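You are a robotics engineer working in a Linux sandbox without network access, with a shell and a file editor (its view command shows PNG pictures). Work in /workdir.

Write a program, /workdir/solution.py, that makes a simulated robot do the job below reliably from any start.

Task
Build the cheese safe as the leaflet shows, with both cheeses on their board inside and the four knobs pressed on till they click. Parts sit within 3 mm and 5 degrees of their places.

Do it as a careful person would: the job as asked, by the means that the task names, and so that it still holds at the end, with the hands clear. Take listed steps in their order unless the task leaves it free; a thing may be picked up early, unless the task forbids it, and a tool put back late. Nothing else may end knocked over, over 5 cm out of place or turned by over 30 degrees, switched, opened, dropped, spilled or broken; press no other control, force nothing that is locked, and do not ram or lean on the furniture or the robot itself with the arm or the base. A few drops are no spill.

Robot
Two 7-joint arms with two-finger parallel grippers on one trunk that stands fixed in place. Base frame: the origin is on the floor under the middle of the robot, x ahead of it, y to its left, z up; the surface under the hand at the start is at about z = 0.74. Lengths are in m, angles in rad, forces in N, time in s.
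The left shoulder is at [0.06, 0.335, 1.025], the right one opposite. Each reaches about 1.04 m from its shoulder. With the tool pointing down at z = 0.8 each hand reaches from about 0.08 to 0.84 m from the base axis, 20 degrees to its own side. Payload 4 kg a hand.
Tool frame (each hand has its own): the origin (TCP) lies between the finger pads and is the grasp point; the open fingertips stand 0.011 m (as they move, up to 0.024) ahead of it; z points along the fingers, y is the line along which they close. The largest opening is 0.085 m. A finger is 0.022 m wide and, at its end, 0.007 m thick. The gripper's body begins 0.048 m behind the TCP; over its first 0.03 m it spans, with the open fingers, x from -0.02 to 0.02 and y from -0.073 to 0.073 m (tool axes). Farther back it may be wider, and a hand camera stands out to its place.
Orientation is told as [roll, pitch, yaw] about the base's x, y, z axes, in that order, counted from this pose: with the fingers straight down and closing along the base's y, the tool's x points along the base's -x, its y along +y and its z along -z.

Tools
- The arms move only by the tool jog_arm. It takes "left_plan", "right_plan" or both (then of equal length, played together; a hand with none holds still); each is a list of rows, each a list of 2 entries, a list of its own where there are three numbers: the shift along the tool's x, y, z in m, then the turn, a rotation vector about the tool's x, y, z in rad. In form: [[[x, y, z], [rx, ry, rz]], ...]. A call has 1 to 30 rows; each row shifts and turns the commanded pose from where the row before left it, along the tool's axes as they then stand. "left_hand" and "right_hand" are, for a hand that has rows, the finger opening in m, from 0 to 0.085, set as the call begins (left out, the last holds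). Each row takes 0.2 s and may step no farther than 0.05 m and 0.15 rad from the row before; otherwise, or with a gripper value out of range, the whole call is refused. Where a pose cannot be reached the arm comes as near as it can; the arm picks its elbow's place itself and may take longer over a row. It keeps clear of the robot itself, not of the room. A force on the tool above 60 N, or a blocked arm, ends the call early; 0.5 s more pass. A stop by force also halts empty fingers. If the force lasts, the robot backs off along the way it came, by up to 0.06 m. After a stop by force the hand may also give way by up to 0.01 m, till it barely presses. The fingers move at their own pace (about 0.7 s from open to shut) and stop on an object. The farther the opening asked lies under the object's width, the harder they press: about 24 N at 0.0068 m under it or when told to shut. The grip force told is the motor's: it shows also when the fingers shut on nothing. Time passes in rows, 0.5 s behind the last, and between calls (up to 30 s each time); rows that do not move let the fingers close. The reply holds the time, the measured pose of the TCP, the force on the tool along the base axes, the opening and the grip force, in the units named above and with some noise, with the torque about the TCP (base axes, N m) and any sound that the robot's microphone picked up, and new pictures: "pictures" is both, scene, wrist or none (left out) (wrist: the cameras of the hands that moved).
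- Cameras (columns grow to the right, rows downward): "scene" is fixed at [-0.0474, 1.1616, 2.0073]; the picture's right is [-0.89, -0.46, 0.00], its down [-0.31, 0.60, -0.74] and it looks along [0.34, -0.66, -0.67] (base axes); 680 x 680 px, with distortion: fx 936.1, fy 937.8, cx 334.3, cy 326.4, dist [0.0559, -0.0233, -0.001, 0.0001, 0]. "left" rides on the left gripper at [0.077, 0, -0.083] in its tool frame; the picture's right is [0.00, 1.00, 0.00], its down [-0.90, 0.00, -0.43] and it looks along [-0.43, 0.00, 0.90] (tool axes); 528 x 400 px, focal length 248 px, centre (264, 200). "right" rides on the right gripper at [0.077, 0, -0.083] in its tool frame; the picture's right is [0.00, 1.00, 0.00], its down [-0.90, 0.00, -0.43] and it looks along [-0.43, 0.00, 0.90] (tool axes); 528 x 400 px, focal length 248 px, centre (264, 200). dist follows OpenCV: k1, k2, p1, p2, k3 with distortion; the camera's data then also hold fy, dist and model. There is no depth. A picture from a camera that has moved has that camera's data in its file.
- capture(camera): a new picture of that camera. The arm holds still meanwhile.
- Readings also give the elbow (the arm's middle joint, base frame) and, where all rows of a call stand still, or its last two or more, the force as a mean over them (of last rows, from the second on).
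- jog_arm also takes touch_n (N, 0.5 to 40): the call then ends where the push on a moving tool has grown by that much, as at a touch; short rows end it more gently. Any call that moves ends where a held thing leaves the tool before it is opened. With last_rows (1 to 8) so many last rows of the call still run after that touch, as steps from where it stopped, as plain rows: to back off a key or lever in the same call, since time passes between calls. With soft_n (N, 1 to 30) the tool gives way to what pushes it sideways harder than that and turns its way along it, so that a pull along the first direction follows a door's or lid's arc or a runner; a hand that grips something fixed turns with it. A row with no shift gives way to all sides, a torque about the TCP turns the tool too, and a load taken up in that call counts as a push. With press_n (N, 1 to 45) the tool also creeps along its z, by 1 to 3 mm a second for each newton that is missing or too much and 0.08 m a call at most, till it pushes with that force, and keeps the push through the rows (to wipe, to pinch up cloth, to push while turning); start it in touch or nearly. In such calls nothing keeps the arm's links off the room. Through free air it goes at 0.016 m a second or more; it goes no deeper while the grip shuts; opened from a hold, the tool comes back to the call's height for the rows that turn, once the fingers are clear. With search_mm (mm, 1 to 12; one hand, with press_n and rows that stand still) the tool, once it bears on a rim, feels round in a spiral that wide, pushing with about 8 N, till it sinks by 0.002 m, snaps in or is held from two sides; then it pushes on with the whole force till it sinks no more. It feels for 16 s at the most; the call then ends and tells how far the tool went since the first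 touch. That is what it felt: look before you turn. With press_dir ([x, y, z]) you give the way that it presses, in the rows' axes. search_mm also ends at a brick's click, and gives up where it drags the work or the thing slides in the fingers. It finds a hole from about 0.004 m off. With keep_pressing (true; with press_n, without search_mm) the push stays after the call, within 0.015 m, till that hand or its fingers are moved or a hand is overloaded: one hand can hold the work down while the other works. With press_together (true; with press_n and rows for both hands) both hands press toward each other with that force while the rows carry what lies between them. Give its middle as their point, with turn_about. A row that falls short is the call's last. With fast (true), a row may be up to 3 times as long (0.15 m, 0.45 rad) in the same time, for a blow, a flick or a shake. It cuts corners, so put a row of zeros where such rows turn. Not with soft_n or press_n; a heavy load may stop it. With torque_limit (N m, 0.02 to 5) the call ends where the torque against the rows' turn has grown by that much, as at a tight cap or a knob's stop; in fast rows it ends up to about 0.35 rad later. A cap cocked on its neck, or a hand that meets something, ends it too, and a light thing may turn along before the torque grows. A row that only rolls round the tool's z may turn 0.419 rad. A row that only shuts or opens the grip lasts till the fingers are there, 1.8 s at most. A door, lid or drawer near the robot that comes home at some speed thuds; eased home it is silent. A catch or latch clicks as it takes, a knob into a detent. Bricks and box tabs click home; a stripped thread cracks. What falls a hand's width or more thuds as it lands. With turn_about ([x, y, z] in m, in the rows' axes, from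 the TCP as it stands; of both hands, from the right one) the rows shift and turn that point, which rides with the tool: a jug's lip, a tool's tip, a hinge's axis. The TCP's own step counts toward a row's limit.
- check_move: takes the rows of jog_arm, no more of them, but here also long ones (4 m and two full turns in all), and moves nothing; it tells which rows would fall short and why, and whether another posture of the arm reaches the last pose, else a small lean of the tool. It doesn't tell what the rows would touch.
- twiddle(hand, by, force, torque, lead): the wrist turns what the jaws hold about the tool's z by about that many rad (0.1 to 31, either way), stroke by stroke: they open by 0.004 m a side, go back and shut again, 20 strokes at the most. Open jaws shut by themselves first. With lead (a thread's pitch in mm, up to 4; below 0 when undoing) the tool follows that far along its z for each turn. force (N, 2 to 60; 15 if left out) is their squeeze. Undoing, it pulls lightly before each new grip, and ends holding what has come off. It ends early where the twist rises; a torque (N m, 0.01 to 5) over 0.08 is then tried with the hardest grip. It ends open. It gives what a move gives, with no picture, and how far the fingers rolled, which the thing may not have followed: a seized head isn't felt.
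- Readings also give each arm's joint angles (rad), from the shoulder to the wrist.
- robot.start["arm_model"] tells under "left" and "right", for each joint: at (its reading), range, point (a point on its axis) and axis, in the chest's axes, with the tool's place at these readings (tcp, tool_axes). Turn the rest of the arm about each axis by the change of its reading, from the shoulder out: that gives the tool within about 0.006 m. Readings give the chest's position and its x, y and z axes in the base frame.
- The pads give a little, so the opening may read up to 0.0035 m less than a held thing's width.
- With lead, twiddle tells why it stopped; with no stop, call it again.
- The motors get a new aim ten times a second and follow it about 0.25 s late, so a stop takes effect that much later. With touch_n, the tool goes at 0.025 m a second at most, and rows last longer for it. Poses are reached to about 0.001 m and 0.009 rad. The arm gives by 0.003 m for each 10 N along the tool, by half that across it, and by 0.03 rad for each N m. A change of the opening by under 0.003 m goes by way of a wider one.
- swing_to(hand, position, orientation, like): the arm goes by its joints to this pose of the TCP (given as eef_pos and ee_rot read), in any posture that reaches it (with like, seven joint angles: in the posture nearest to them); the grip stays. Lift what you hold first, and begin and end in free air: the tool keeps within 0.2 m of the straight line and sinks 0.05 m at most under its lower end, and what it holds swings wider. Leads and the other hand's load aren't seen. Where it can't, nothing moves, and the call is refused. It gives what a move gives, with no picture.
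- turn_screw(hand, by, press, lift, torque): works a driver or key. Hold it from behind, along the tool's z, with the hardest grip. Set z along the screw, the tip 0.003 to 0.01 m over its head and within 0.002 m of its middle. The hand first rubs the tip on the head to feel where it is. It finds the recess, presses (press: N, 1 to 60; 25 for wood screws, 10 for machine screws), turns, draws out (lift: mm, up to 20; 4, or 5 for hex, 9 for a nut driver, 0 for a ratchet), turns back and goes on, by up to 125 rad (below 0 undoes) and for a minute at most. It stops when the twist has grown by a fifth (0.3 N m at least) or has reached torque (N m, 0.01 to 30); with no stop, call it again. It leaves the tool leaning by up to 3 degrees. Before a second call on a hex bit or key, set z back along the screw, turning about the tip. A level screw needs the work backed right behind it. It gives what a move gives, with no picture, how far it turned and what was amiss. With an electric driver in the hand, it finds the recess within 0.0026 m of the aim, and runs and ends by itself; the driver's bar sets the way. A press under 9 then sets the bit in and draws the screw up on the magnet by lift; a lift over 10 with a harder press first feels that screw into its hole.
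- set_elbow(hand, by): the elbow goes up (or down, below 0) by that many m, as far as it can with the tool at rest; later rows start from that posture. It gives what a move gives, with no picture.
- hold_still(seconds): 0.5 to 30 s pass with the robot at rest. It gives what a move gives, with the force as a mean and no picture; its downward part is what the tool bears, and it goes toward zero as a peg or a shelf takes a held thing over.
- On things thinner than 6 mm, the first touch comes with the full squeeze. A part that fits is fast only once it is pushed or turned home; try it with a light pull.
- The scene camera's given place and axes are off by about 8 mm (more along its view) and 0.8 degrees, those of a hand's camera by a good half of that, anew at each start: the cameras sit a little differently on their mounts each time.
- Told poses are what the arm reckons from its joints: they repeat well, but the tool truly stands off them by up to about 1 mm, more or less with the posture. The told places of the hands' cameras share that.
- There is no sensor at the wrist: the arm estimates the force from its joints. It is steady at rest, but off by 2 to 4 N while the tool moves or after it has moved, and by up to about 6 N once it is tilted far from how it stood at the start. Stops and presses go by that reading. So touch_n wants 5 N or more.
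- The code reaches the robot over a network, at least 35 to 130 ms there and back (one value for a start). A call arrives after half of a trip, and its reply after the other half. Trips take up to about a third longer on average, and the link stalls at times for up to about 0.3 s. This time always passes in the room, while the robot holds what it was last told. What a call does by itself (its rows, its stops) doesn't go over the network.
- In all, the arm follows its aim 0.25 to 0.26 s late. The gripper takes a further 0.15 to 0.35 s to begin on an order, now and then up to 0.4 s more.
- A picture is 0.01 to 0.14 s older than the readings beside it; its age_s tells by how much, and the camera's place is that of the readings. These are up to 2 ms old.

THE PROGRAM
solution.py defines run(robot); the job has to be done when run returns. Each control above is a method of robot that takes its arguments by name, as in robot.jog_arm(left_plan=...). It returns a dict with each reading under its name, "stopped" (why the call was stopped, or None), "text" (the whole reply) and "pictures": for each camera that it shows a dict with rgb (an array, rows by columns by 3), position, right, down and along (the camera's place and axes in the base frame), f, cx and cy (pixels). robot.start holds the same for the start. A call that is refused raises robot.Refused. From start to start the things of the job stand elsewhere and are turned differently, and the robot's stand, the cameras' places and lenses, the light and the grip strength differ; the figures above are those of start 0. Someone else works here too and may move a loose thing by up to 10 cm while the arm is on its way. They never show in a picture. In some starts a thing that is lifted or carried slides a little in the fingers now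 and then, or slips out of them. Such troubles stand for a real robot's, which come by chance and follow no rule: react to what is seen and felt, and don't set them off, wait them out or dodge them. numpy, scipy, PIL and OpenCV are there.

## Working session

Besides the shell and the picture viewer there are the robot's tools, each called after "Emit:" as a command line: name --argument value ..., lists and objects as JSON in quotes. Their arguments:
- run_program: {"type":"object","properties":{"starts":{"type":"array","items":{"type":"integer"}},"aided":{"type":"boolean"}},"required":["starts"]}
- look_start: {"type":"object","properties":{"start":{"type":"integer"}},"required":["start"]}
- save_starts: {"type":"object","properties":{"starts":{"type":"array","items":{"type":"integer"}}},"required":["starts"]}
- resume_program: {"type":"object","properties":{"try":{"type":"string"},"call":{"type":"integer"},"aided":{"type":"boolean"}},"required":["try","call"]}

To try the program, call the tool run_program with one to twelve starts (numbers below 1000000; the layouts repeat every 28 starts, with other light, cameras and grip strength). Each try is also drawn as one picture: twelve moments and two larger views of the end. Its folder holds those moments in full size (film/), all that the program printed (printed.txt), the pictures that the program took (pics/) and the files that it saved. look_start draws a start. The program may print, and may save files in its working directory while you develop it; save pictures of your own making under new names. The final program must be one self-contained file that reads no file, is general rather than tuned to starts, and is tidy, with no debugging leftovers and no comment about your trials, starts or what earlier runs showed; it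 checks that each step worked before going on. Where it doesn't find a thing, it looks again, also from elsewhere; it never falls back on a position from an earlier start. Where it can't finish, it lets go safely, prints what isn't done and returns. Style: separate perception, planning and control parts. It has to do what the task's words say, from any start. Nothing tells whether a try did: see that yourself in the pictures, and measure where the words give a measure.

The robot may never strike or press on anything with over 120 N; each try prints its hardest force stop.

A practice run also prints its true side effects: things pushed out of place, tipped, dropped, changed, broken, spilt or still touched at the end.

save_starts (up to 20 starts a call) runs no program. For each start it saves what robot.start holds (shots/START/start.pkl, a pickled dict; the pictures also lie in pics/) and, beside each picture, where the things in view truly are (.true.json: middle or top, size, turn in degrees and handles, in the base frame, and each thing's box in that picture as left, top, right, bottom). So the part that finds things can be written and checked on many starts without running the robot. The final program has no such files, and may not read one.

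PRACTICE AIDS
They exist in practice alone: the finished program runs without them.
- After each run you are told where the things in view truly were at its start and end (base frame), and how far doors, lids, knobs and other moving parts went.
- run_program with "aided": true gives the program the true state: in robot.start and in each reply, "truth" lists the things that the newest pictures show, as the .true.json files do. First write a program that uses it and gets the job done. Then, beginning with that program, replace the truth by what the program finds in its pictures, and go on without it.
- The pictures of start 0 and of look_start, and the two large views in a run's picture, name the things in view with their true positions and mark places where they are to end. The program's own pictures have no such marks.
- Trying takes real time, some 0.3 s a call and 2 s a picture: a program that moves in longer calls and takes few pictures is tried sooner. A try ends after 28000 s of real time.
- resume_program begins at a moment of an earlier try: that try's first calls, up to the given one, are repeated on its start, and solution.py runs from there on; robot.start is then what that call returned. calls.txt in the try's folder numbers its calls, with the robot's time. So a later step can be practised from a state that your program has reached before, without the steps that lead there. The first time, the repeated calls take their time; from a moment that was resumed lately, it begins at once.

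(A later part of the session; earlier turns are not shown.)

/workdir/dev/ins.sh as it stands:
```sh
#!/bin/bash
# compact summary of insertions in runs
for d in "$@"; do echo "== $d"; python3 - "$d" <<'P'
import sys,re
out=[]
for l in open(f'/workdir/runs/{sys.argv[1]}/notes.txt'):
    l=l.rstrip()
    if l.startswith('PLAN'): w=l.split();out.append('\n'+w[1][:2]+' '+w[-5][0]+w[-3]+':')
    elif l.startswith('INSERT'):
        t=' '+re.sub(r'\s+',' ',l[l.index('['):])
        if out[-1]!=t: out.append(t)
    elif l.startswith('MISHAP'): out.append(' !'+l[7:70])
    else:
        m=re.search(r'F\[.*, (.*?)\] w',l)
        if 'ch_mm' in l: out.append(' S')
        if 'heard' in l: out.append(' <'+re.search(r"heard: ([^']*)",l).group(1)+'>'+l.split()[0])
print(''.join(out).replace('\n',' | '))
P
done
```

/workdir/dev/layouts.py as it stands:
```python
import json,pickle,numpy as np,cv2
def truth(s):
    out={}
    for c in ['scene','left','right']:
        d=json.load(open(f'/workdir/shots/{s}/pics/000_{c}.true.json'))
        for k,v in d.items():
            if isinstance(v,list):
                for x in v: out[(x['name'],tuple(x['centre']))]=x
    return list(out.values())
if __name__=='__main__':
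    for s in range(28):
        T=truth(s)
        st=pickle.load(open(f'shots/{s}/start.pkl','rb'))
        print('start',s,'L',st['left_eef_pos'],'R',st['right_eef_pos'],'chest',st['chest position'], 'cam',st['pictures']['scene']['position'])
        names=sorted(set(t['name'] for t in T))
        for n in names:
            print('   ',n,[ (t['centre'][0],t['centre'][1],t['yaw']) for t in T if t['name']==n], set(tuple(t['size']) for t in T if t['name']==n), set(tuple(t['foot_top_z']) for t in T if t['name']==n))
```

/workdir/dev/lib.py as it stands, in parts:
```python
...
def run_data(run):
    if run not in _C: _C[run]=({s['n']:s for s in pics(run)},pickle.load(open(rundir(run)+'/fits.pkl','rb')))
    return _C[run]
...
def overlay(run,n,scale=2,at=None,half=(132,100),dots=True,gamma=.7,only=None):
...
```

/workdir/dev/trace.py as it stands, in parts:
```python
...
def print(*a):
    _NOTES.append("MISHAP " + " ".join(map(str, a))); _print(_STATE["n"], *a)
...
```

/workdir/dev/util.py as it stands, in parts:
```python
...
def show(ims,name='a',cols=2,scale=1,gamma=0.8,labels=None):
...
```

```bash
cd /workdir; dev/ins.sh 017_start{57,64,71,74,80} | cut -c1-1100; awk '/^15[0-9] /{f=1} f' runs/017_start74/notes.txt | head -70 | cut -c1-220
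```

```text
== 017_start57
 | bo r0: [ 0. -0.5 0.5] | ch r0: [0.3 0.2 0.7] | ch r5: [0.1 0.5 1.6] | po r0: [ 0.5 -0.4 0.7] | po r0: [-0.1 0.4 0.6] | po r-5: [0. 0.1 0.4] | po l0: [-0.1 -0.5 0. ] | sh r0: [ 0.6 -0.2 -0.2] | sh r0: [0.6 0.6 0.4] | lo r0: S [ 5.6 0.5 31.8] !the long panel doesn't go in; trying again S [-4.5 2.2 0.1] | lo r0: !the right arm was stopped on its way; trying again [0.2 0.1 2.3] | ro r10: [0.4 0.6 1. ] | kn r0: <snap>230 [1.4 0.2 2.4] | kn r0: <snap>242 [0.7 0.4 2. ] | kn r-10: <snap>256 [ 0.2 -0.2 1.4] | kn l15: <snap>273 [ 0.7 -0.5 0.9] !the cheese safe is built
== 017_start64
 | bo r0: [0.2 0.3 0.3] | ch r0: [0.3 0.2 1.7] | ch r5: [-0.2 -0.3 1.2] | po r5: [0.3 0.2 1. ] | po r0: [ 0.1 -0.3 1.6] | po r0: [-0. 0.2 0.8] | po r0: [-0.2 0.4 1. ] | sh r5: [-0.2 0.4 1.6] | sh r0: [0.2 0.1 0.1] | lo r-15: [-0.1 -0.6 2.1] | lo r0: [ 0.4 -0.3 -1.1] | ro r10: [0.6 0.1 0.8] | kn r15: <snap>194 [0.7 0.6 3.6] | kn l35: <snap>211 [ 0.1 -0.6 0.1] | kn l10: <snap>225 [ 0.1 -0.8 0.8] | kn l30: <snap>238 [-0.1 -0.6 0.4] !the cheese safe is built
== 017_start71
 | bo r5: [0.5 0.3 0.7] | ch r0: [ 0.6 -0.1 1.2] | ch r0: !the cheese fell out of the fingers; trying again | ch r0: !the cheese fell out of the fingers; trying again | ch r0: [0.2 0.2 2.1] | po r0: [ 0.2 -0. 0.4] | po r0: S [ 1.2 -2.6 0.4] | po r5: S [ 1.4 -0.6 0.5] | po l0: [ 0.2 -0.6 0.8] | sh r0: <thud>157 !the short panel fell out of the fingers; trying again !not found: short panel; trying again !not found: short panel; trying again | sh r0: [1. 0.2 1.3] | sh r0: !the short panel isn't where it was; trying again | sh r0: !the short panel isn't where it was; trying again | sh r0: !the short panel isn't where it was; trying again | sh r0: !the short panel isn't where it was; trying again | sh r0: !the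 short panel isn't where it was; trying again | sh l-5: !the fingers missed the short panel; trying again !giving up on a short panel !not in place: short panel, long panel, long panel, roof, knob, 
== 017_start74
 | bo r0: [ 0.9 -0.3 0.5] | ch r0: [ 0.3 -0.3 2.2] | ch r15: [0.2 0.2 0.6] | po r-5: [ 0.2 -0.3 1.3] | po l10: [-0. 0.1 0.9] | po r-5: [-0.9 0.3 -0.3] | po l0: [-0.7 -0.3 -0.4] | sh r0: [0.7 0.3 2.3] | sh r-10: [-0.8 0.5 1.5] | lo r-30: [0.4 1.3 1.2] | lo r0: S [-1.5 0.7 11. ] !the long panel doesn't go in; trying again S [-2.6 -3.5 7.4] !the long panel doesn't go in; trying again S [ 0.8 -4.7 6. ] S [ 1.7 2.3 13.9] !the long panel doesn't go in; trying again S [ 1.4 2.8 15.2] !the long panel doesn't go in; trying again S [ 2. -0.1 9.3] !the long panel had to be set down; trying again | lo r0: S [1.1 4. 3.2] !the long panel doesn't go in; trying again S [-3.1 6. 8. ] !the long panel doesn't go in; trying again S [-1.4 -0.6 8.4] S [-1.4 6.2 91.3] !the long panel doesn't go in; trying again S [ 2.5 -10.9 35.7] !the long panel doesn't go in; trying again S [-0. -8.5 24.2] !the long panel had to be set down; trying again | lo r-5: !the long panel isn't where it was; trying again | lo r-5: !the long panel isn't where it was; trying again | lo r-5: !the long panel has been moved; trying ag
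== 017_start80
 | bo r5: [ 0.5 -0.4 0.6] | ch r0: [ 0.5 -0.3 0.8] | ch r5: [ 0.2 -0.6 1.6] | po r0: [ 0.4 -0.4 1.1] | po r0: [0.5 0.5 0.8] | po r0: [ 0.3 -0.1 -0.1] | po r0: [0.1 0.2 0.1] | sh r0: [ 0.3 -0.7 1.4] | sh r0: [-0. 0.3 1.1] | lo r0: [0.4 0.8 1.3] | lo r0: [2.3 0.6 1.3] | ro l15: [ 1. -0.2 1.1] | kn l30: !the base isn't where it was; trying again !the base isn't where it was; trying again [ 0.3 0.7 -0.7] !the base isn't where it was; trying again | kn l30: !the base isn't where it was; trying again !the base isn't where it was; trying again [ 0.4 -0.4 -0.9] !the base isn't where it was; trying again | kn l30: !the base isn't where it was; trying again !the base isn't where it was; trying again [ 0.8 -0.5 -1. ] !the base isn't where it was; trying again | kn l30: !the base isn't where it was; trying again !the base isn't where it was; trying again [ 1.1 0.1 -0.7] !the base isn't where it was; trying again | kn l30: !the base isn't where it was; trying again !the base isn't where it was; trying again [ 0.7 0. -0.6] !the base isn't where it was; trying again | kn l30: !the base isn't where 
150 jog r t438 r4 p[0.6728, 0.0104, 0.989] F[-0.6, 0.1, -1.4] w0.0218 g0.1 q3 -0.68   
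151 swi r t450 r0 p[0.7016, -0.3204, 0.9897] F[-0.4, -0.4, -1.1] w0.0218 g0.1 q3 -0.02   
152 jog r t451 r1 p[0.7016, -0.3202, 0.9897] F[-0.5, -0.7, -0.7] w0.0218 g0.0 q3 -0.02 _hand=0.022  
153 jog r t456 r4 p[0.702, -0.3195, 0.885] F[-1.1, -0.6, 0.2] w0.0218 g0.1 q3 -0.02 uch_n=12 wrist  
     fit panel rack+2 0.63/321 d[1.8 0.1 1.6] r[-3. -1.  1.]
     fit long panel+0 0.78/135 d[-0.1  0.1 -0.2] r[ 1. -1.  1.]
154 jog r t457 r1 p[0.7025, -0.3221, 0.8655] F[-0.1, 0.5, -0.1] w0.0218 g0.0 q3 -0.03   
155 jog r t458 r2 p[0.7022, -0.322, 0.8411] F[-1.3, -1.9, 0.4] w0.0218 g0.1 q3 -0.03 uch_n=10 wrist  
     fit panel rack+2 0.50/296 d[0.1 0.1 0.2] r[-3. -7. -0.]
     fit long panel+0 0.63/135 d[-0.2 -0.  -0.2] r[-0.  1.  1.]
156 jog r t461 r6 p[0.7022, -0.3221, 0.8414] F[-1.5, -1.7, 0.9] w0.0059 g37.0 q3 -0.03 _hand=0  
157 jog r t462 r6 p[0.7022, -0.3224, 0.8668] F[-2.2, -1.4, -0.1] w0.0059 g37.1 q3 -0.02   
158 jog r t466 r12 p[0.7351, -0.0979, 0.9802] F[-0.2, -2.8, 0.9] w0.0059 g38.1 q3 -0.02   
159 jog r t467 r2 p[0.7351, -0.0983, 0.9805] F[-0.1, -2.3, -0.1] w0.0059 g36.8 q3 -0.02 uch_n=12 wrist  
     fit long panel+0 0.72/117 d[-0.3  0.1  1. ] r[ 0.  5. -0.]
     fit long panel+0 0.73/118 d[-0.6  0.2  2.5] r[ 0. 15. -2.]
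     fit base+9 0.71/677 d[-0.3 -0.3 -0.7] r[-2. -0. -5.]
     fit post+0 0.80/48 d[ 0.3 -0.   0.3] r[ -1.   1. -17.]
     fit post+0 0.64/86 d[ 0.6 -0.2  0.1] r[  0.  -2. -14.]
160 jog r t468 r5 p[0.734, -0.0999, 0.955] F[-2.0, -0.2, 0.8] w0.0059 g37.2 q3 -0.03 wrist  
     fit long panel+0 0.76/118 d[-0.6  0.   0.2] r[ 1. -4. -1.]
     fit long panel+0 0.76/118 d[-0.6  0.   0.3] r[ 1. -4. -1.]
     fit base+9 0.71/665 d[-0.1  0.2 -0.5] r[ 0.  1. -1.]
     fit post+0 0.83/63 d[-0.2 -0.   0.4] r[0. 0. 1.]
     fit post+0 0.71/76 d[-0.  -0.4  0.4] r[ 2.  3. -0.]
161 jog r t474 r5 p[0.7343, -0.0992, 0.8623] F[-0.4, -1.4, 1.5] w0.0059 g37.6 q3 -0.04 uch_n=7 stopped in row 5 (right hand): TOUCH 
INSERT long panel off [0.4 1.3 1.2]
162 jog r t476 r5 p[0.7343, -0.0992, 0.8624] F[-0.8, -0.9, 1.5] w0.0218 g0.1 q3 -0.04 _hand=0.022  
163 jog r t477 r4 p[0.7349, -0.0989, 0.9144] F[-1.2, 0.8, 2.2] w0.0218 g0.1 q3 -0.03 wrist  
     fit base+10 0.69/775 d[ 0.3  0.  -0.2] r[-1.  0.  1.]
     fit long panel+0 0.82/85 d[ 0.   0.3 -0. ] r[ 8. -0. -1.]
PLAN long panel right pitch 0 cost 0.03
164 jog r t484 r30 p[0.7472, -0.2698, 0.9312] F[-0.6, -0.7, 0.7] w0.0218 g0.0 q3 -0.11 _hand=0.022  
165 jog r t486 r3 p[0.7469, -0.2701, 0.8856] F[-1.2, -1.0, 0.4] w0.0218 g0.1 q3 -0.11 uch_n=12 wrist  
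     fit panel rack+1 0.72/238 d[-0.8 -0.6  2.2] r[-7. -2.  5.]
     fit long panel+0 0.81/136 d[-0.9  1.2 -0.4] r[14. -1. -2.]
166 jog r t488 r1 p[0.7463, -0.2688, 0.8668] F[-0.8, -0.1, 0.7] w0.0218 g0.2 q3 -0.11   
167 jog r t489 r2 p[0.7469, -0.2684, 0.8435] F[-1.5, -0.6, 0.8] w0.0218 g0.1 q3 -0.11 uch_n=10 wrist  
     fit panel rack+1 0.70/223 d[-0.1 -0.   3.1] r[-2. -4. -3.]
     fit long panel+0 0.66/127 d[ 0.1 -0.  -0.1] r[-8. -3.  2.]
168 jog r t492 r6 p[0.7468, -0.2684, 0.8436] F[-1.5, -1.6, 1.5] w0.0059 g36.9 q3 -0.11 _hand=0  
169 jog r t493 r6 p[0.747, -0.2684, 0.8684] F[0.7, 0.4, -0.3] w0.0059 g37.0 q3 -0.11   
170 jog r t496 r13 p[0.6193, -0.0471, 0.9818] F[-1.7, 1.1, 1.5] w0.0059 g36.8 q3 -0.15   
171 jog r t498 r2 p[0.6196, -0.0475, 0.9813] F[-2.0, 1.5, 0.9] w0.0059 g36.9 q3 -0.15 uch_n=12 wrist  
     fit long panel+0 0.81/117 d[ 0.7 -1.3 -4. ] r[-5.  0.  0.]
     fit long panel+0 0.89/118 d[ 1.9 -1.5 -9. ] r[-7. -8.  1.]
     fit base+10 0.69/884 d[ 0.4 -0.5 -0.4] r[ 2. -3.  4.]
     fit post+0 0.87/100 d[-0.2  0.3  0. ] r[ 2.  1. -7.]
     fit post+0 0.00/7 d[0. 0. 0.] r[-0. -0.  0.]
172 jog r t500 r6 p[0.6217, -0.0493, 0.9462] F[-2.4, 0.9, 1.5] w0.0059 g37.3 q3 -0.16 wrist  
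     fit long panel+0 0.88/115 d[ 0.3  0.6 -0.9] r[-2.  2.  0.]
     fit long panel+0 0.87/115 d[ 0.5  0.6 -1.7] r[-3.  1.  1.]
     fit base+10 0.69/811 d[ 0.2 -0.1 -0.2] r[ 4. -3. -1.]
     fit post+0 0.89/99 d[0.  0.1 0.1] r[ 0. -1. 11.]
     fit post+0 0.00/0 d[ 0. -0.  0.] r[0. 0. 0.]
173 jog r t501 r2 p[0.6217, -0.0492, 0.9464] F[-0.7, 0.3, 2.0] w0.0059 g36.6 q3 -0.16   
174 jog r t502 r2 p[0.6221, -0.0502, 0.9461] F[0.0, 0.7, 2.0] w0.0059 g37.3 q3 -0.15   
175 jog r t506 r5 p[0.6223, -0.0481, 0.8649] F[1.5, 0.4, 0.6] w0.0059 g36.8 q3 -0.15 uch_n=7 stopped in row 3 (right hand): TOUCH 
176 jog r t523 r10 p[0.6192, -0.0489, 0.864] F[3.3, 4.1, 7.1] w0.0059 g36.6 q3 -0.16 ess_n=12 ch_mm=4  ['the right tool went since the first touch: [-0.0032, -0.0012, -0.0005]']
177 jog r t524 r3 p[0.6199, -0.0487, 0.864] F[-1.1, -1.6, 1.5] w0.0059 g37.2 q3 -0.16 uch_n=7 stopped in row 1 (right hand): TOUCH 
INSERT long panel off [-1.5  0.7 11. ]
MISHAP the long panel doesn't go in; trying again
178 jog r t528 r13 p[0.6199, -0.0491, 0.9719] F[-0.1, 1.1, -0.3] w0.0059 g37.3 q3 -0.17   
179 jog r t529 r3 p[0.622, -0.0498, 0.9715] F[-0.5, 0.5, 0.4] w0.0059 g37.1 q3 -0.17   
180 jog r t530 r2 p[0.622, -0.0497, 0.9716] F[-0.8, 0.6, 0.5] w0.0059 g37.4 q3 -0.17 uch_n=12 wrist  
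     fit long panel+0 0.85/119 d[-0.8 -0.2  1.5] r[ -5. -11.   3.]
     fit long panel+0 0.81/118 d[-0.2 -0.2  2.9] r[ -6. -43.   3.]
     fit base+10 0.69/870 d[-1.2  0.3  0.7] r[ 2. -5. 10.]
     fit post+0 0.85/104 d[-0.  -0.2 -0. ] r[ -2.  -2. -27.]
     fit post+0 0.00/0 d[ 0. -0.  0.] r[ 0. -0.  0.]
```

View /workdir/runs/017_start74/film.png

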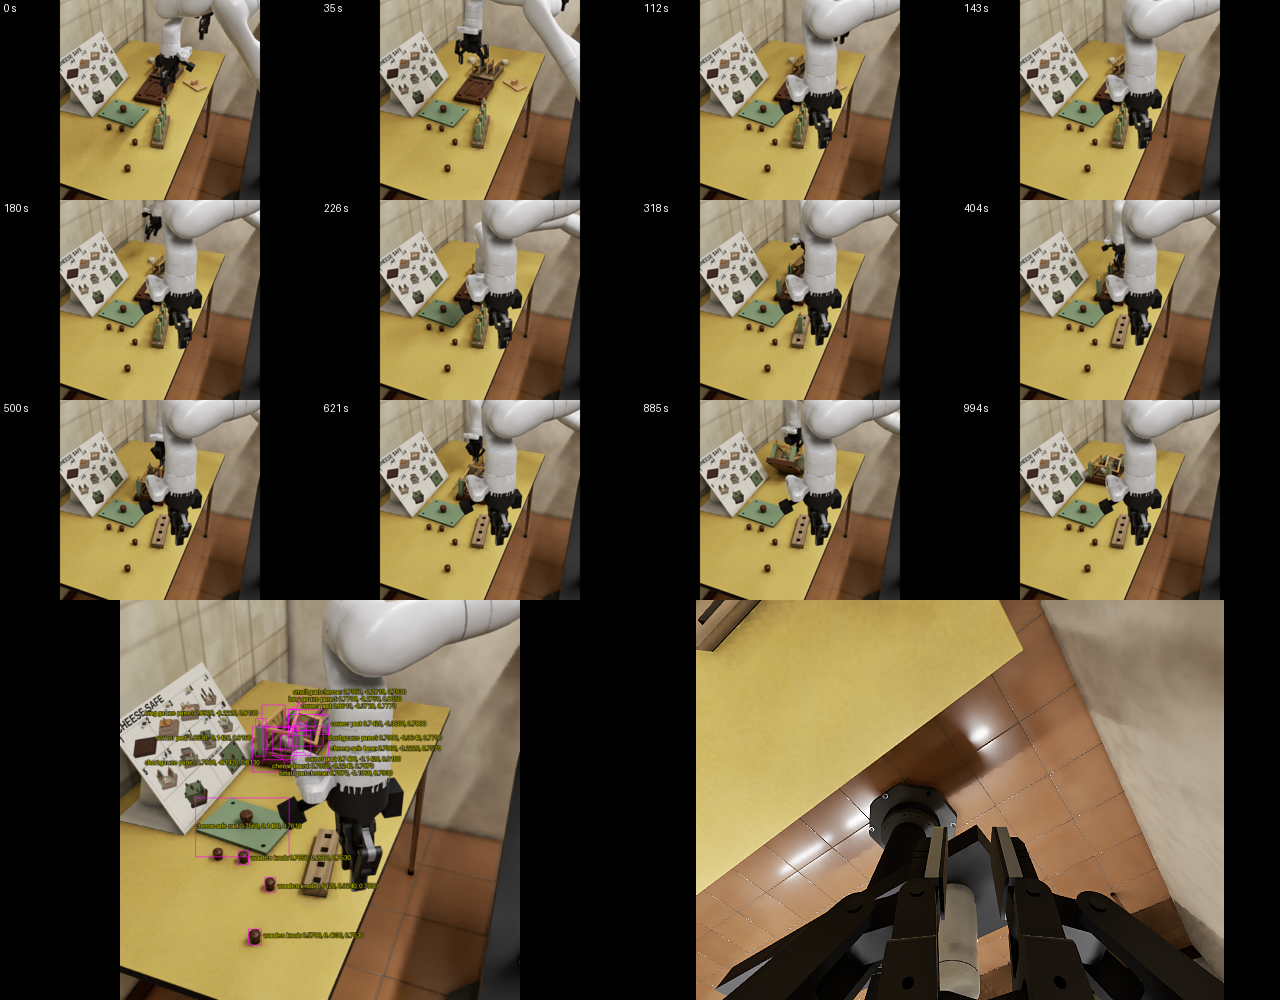

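```bash
cd /workdir; awk '/^16[4-9] /{f=1} f' runs/017_start57/notes.txt | head -75 | cut -c1-200; cd dev; cat > x.py <<'E'
from lib import *
show([overlay('017_start74',171,2,(264,150),(110,150),only=[0]),overlay('017_start74',171,2,(264,150),(110,150),only=[1]),overlay('017_start74',171,2,(264,150),(110,150),dots=0),overlay('017_start74',167,2,(264,150),(110,150),dots=0)],cols=4,gamma=1)
E
OMP_NUM_THREADS=1 python x.py
```

```text
164 jog r t444 r2 p[0.7697, -0.4337, 0.8425] F[1.1, 0.0, 0.6] w0.0219 g0.0 q3 0.55   
165 jog r t446 r6 p[0.7694, -0.4338, 0.8426] F[0.5, 0.1, 1.4] w0.0059 g23.3 q3 0.55 _hand=0  
166 jog r t448 r6 p[0.7687, -0.4348, 0.867] F[0.9, -0.4, 0.0] w0.0059 g23.1 q3 0.55   
167 jog r t452 r19 p[0.6524, -0.2262, 0.9817] F[1.7, 0.0, 0.0] w0.0059 g23.6 q3 0.34   
168 jog r t454 r2 p[0.6525, -0.2263, 0.9814] F[1.4, 0.4, 0.0] w0.0059 g23.5 q3 0.34 uch_n=12 wrist  
     fit long panel+0 0.85/66 d[ 0.2  0.  -0.9] r[-5. 11.  1.]
     fit long panel+0 0.78/69 d[0.6 0.  0.6] r[-1. 46.  1.]
     fit base+9 0.71/884 d[-0.1 -0.1  0.9] r[ 1. -2. -2.]
     fit post+0 0.66/18 d[-0. -2. -0.] r[  4.  -0. -46.]
     fit post+0 0.88/97 d[-0.1 -0.6  0.2] r[ -4.  -0. -14.]
169 jog r t455 r5 p[0.6519, -0.2274, 0.9553] F[0.8, 0.5, 1.3] w0.0059 g23.5 q3 0.32 wrist  
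     fit long panel+0 0.80/67 d[ 0.1 -0.4 -0.4] r[ 4. -2.  3.]
     fit long panel+0 0.80/68 d[ 0.3 -0.4 -0.9] r[ 5. -4.  3.]
     fit base+9 0.72/866 d[0.1 0.3 0.6] r[ 1. -1. -1.]
     fit post+0 0.00/7 d[-0.  0.  0.] r[-0.  0. -0.]
     fit post+0 0.86/97 d[ 0.1 -0.2 -0. ] r[ 0. -2. 10.]
170 jog r t457 r5 p[0.6561, -0.2269, 0.9323] F[4.0, 0.6, 0.6] w0.0059 g23.1 q3 0.32 uch_n=7 stopped in row 2 (right hand): TOUCH 
171 jog r t465 r10 p[0.6576, -0.2268, 0.8937] F[2.5, 0.5, 2.3] w0.0059 g23.4 q3 0.30 ess_n=12 ch_mm=4 stopped in row 10 (right hand): it sank and bears again, or is held from two sides ['the right too
172 jog r t466 r3 p[0.6581, -0.2267, 0.8934] F[1.2, 0.1, 1.1] w0.0059 g23.7 q3 0.30 uch_n=7 stopped in row 1 (right hand): TOUCH 
INSERT long panel off [ 5.6  0.5 31.8]
MISHAP the long panel doesn't go in; trying again
173 jog r t469 r11 p[0.6584, -0.2269, 0.9807] F[0.3, 0.1, 0.0] w0.0059 g23.3 q3 0.30   
174 jog r t470 r3 p[0.6521, -0.2279, 0.981] F[1.7, 0.5, 0.6] w0.0059 g23.0 q3 0.30   
175 jog r t471 r2 p[0.6522, -0.2278, 0.9808] F[1.4, 0.6, 0.7] w0.0059 g22.7 q3 0.30 uch_n=12 wrist  
     fit long panel+0 0.55/66 d[ 2.3 -0.5  0.5] r[ 12.  11. -18.]
     fit long panel+0 0.45/66 d[10.4 -0.   6.3] r[  7. 234. -14.]
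     fit base+9 0.71/880 d[-2.1 -2.4  0.8] r[ -1.   2. -29.]
     fit post+0 0.64/15 d[-0.1  1.6  0. ] r[-3. -0. 39.]
     fit post+0 0.85/96 d[-0.1 -0.3  0.1] r[-4.  1. -8.]
176 jog r t473 r5 p[0.6473, -0.2309, 0.9559] F[1.3, 0.7, 0.8] w0.0059 g23.2 q3 0.32 wrist  
     fit long panel+0 0.36/73 d[-0.9  0.2  0.2] r[ 6. -8.  3.]
     fit long panel+0 0.72/64 d[-3.7  0.7  1.1] r[  -3. -289.    6.]
     fit base+9 0.71/872 d[0.2 0.3 0.9] r[1. 2. 0.]
     fit post+0 0.79/10 d[-0.2  0.1  0. ] r[-0. -0. 10.]
     fit post+0 0.87/99 d[-0.1 -0.   0.2] r[-1.  0. -7.]
177 jog r t474 r3 p[0.6463, -0.2299, 0.9565] F[0.7, 0.6, -1.0] w0.0059 g23.2 q3 0.32   
178 jog r t475 r2 p[0.6462, -0.2307, 0.9575] F[1.0, 1.0, -1.2] w0.0059 g23.1 q3 0.32   
179 jog r t479 r5 p[0.6466, -0.2302, 0.869] F[4.0, 0.2, -0.5] w0.0059 g23.7 q3 0.29 uch_n=7 stopped in row 3 (right hand): TOUCH 
180 jog r t497 r10 p[0.6511, -0.2272, 0.8615] F[-3.3, 1.1, 9.7] w0.0059 g22.8 q3 0.28 ess_n=12 ch_mm=4  ['the right tool went since the first touch: [0.0034, 0.0027, -0.0058]']
INSERT long panel off [-4.5  2.2  0.1]
181 jog r t499 r5 p[0.6509, -0.227, 0.8615] F[1.6, -0.7, 1.0] w0.0219 g0.0 q3 0.28 _hand=0.022  
182 jog r t500 r4 p[0.6514, -0.2273, 0.9107] F[1.2, 0.9, -0.6] w0.0219 g0.0 q3 0.29 wrist  
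     fit base+10 0.65/805 d[-0.4 -0.2  0.8] r[ 0.  3. -1.]
     fit long panel+0 0.58/119 d[ 0.  -0.8  0. ] r[  5.  -0. -28.]
PLAN long panel right pitch 0 cost 1.01
183 jog r t505 r19 p[0.8085, -0.4402, 0.9284] F[0.1, 0.3, 0.6] w0.0219 g0.0 q3 0.59 _hand=0.022  
184 jog r t508 r3 p[0.8096, -0.4404, 0.8835] F[0.9, 0.1, 0.8] w0.0219 g0.1 q3 0.58 uch_n=12 wrist  
     fit panel rack+1 0.69/205 d[0.  0.1 1.9] r[-8. -0.  3.]
     fit long panel+0 0.75/106 d[ 0.8  0.2 -0.1] r[ 3.  2. -1.]
185 jog r t508 r1 p[0.8102, -0.44, 0.8644] F[1.0, 0.1, -0.3] w0.0219 g0.0 q3 0.58   
186 jog r t510 r2 p[0.8106, -0.4406, 0.8405] F[0.5, -0.1, 0.2] w0.0219 g0.0 q3 0.57 uch_n=10 wrist  
     fit panel rack+1 0.67/192 d[-0.2  0.   2.1] r[-5.  2. -0.]
     fit long panel+0 0.78/128 d[-0.1  0.6 -0.5] r[ 7.  0. -1.]
187 jog r t511 r2 p[0.8093, -0.4392, 0.8423] F[0.4, 0.2, -0.8] w0.0219 g0.0 q3 0.57   
188 jog r t513 r6 p[0.808, -0.4391, 0.842] F[-1.4, 1.2, -0.2] w0.0073 g24.3 q3 0.57 _hand=0  
189 jog r t515 r6 p[0.8049, -0.4389, 0.8672] F[2.0, -1.0, 0.1] w0.0059 g23.3 q3 0.63   
190 jog r t520 r21 p[0.6323, -0.1189, 0.9964] F[0.6, 0.6, 0.4] w0.0059 g22.8 q3 0.36   
191 jog r t522 r2 p[0.6325, -0.1191, 0.9761] F[1.3, 1.0, 1.2] w0.0059 g23.6 q3 0.35 uch_n=12 wrist  
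MISHAP the right arm was stopped on its way; trying again
192 jog r t522 r2 p[0.6328, -0.1191, 0.9831] F[0.7, 0.1, -0.4] w0.0059 g23.2 q3 0.35   
193 jog r t524 r3 p[0.6337, -0.1187, 0.9827] F[1.2, -0.3, -0.2] w0.0059 g22.8 q3 0.35   
194 jog r t524 r2 p[0.6337, -0.1187, 0.9829] F[1.2, -0.5, -0.4] w0.0059 g23.4 q3 0.35 uch_n=12 wrist  
     fit long panel+0 0.86/66 d[ 0.3 -0.1 -1.2] r[-3. 10.  2.]
     fit long panel+0 0.83/70 d[ 0.7 -0.  -0. ] r[-2. 40.  1.]
     fit base+10 0.62/942 d[-0.  -0.4  0.4] r[-0.  2.  1.]
     fit post+0 0.88/98 d[-0.6  0.1  0.2] r[  0.   4. -10.]
     fit post+0 0.96/11 d[-0.3 -0.1  0. ] r[ 0. -0. 10.]
195 jog r t526 r5 p[0.6329, -0.1191, 0.9547] F[2.1, 1.0, 0.5] w0.0059 g23.8 q3 0.34 wrist  
     fit long panel+0 0.79/63 d[ 0.3  0.2 -0.6] r[-3. -3. -1.]
     fit long panel+0 0.79/63 d[ 0.6  0.2 -1.5] r[-4. -5. -1.]
     fit base+10 0.63/919 d[-0.1 -0.1  0.7] r[0. 3. 0.]
     fit post+0 0.83/97 d[-0.   0.   0.2] r[-0. -1.  5.]
     fit post+0 0.00/6 d[ 0. -0.  0.] r[ 0.  0. -0.]
196 jog r t528 r2 p[0.6329, -0.1191, 0.955] F[1.7, 1.5, 0.9] w0.0059 g23.1 q3 0.34   
197 jog r t528 r2 p[0.6325, -0.1185, 0.9547] F[1.2, 1.5, 0.8] w0.0059 g23.1 q3 0.34   
```

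View /workdir/dev/a.png

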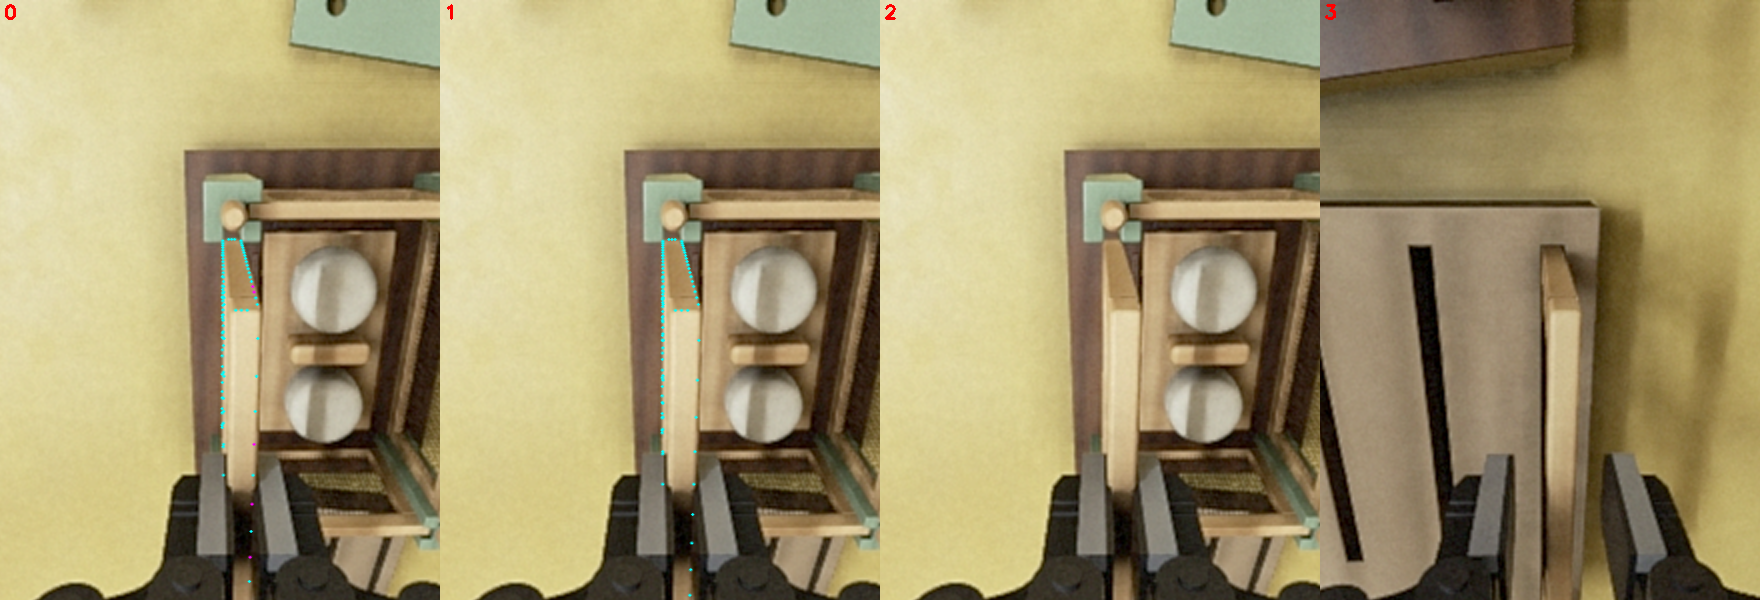

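```bash
cd /workdir; awk '/^15[7-9] /{f=1} f' runs/017_start57/notes.txt | head -16 | cut -c1-200;  grep '^171' runs/017_start57/notes.txt | cut -c200-; cd dev; cat > x.py <<'E'
from lib import *
r='017_start57'
print([n for n in run_data(r)[0] if 155<n<185])
show([overlay(r,n,2,(264,200),(110,200),dots=d,only=[0,3,4]) for n,d in ((163,0),(169,1),(175,0),(182,0))],cols=4,gamma=1)
E
OMP_NUM_THREADS=1 python x.py
```

```text
157 jog r t426 r5 p[0.541, -0.1879, 0.8628] F[1.3, 0.2, 1.8] w0.0059 g22.2 q3 -0.12 uch_n=7 stopped in row 4 (right hand): TOUCH 
INSERT short panel off [0.6 0.6 0.4]
158 jog r t428 r5 p[0.541, -0.188, 0.8628] F[1.4, 0.2, 1.0] w0.0219 g0.0 q3 -0.12 _hand=0.022  
159 jog r t429 r4 p[0.5409, -0.188, 0.9145] F[1.2, 1.1, 1.9] w0.0219 g0.0 q3 -0.13 wrist  
     fit base+9 0.70/853 d[-0.2 -0.   0.2] r[-0.  2.  0.]
     fit short panel+0 0.97/36 d[ 0.   0.1 -0.1] r[-0. -0.  3.]
PLAN long panel right pitch 0 cost 0.30
160 jog r t437 r30 p[0.7702, -0.4325, 0.9302] F[1.7, 0.5, 0.6] w0.0219 g0.1 q3 0.58 _hand=0.022  
161 jog r t439 r3 p[0.7706, -0.4329, 0.8854] F[1.6, 0.0, 0.5] w0.0219 g0.0 q3 0.56 uch_n=12 wrist  
     fit panel rack+2 0.73/294 d[-0.2  0.1  2.1] r[ 1.  5. -4.]
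     fit long panel+0 0.87/136 d[ 0.1  0.4 -0.2] r[5. 0. 0.]
162 jog r t441 r1 p[0.7704, -0.433, 0.8686] F[1.2, 1.7, 0.1] w0.0219 g0.1 q3 0.56   
163 jog r t443 r2 p[0.7698, -0.4332, 0.844] F[2.1, 0.6, 0.6] w0.0219 g0.0 q3 0.55 uch_n=10 wrist  
     fit panel rack+2 0.61/246 d[-0.2 -0.6  1.2] r[-7.  7.  2.]
     fit long panel+0 0.78/97 d[ 0.   0.2 -0. ] r[ 3.  1. -0.]
164 jog r t444 r2 p[0.7697, -0.4337, 0.8425] F[1.1, 0.0, 0.6] w0.0219 g0.0 q3 0.55   
ol went since the first touch: [0.001, 0.0002, -0.0056]']
[159, 161, 163, 168, 169, 175, 176, 182, 184]
```

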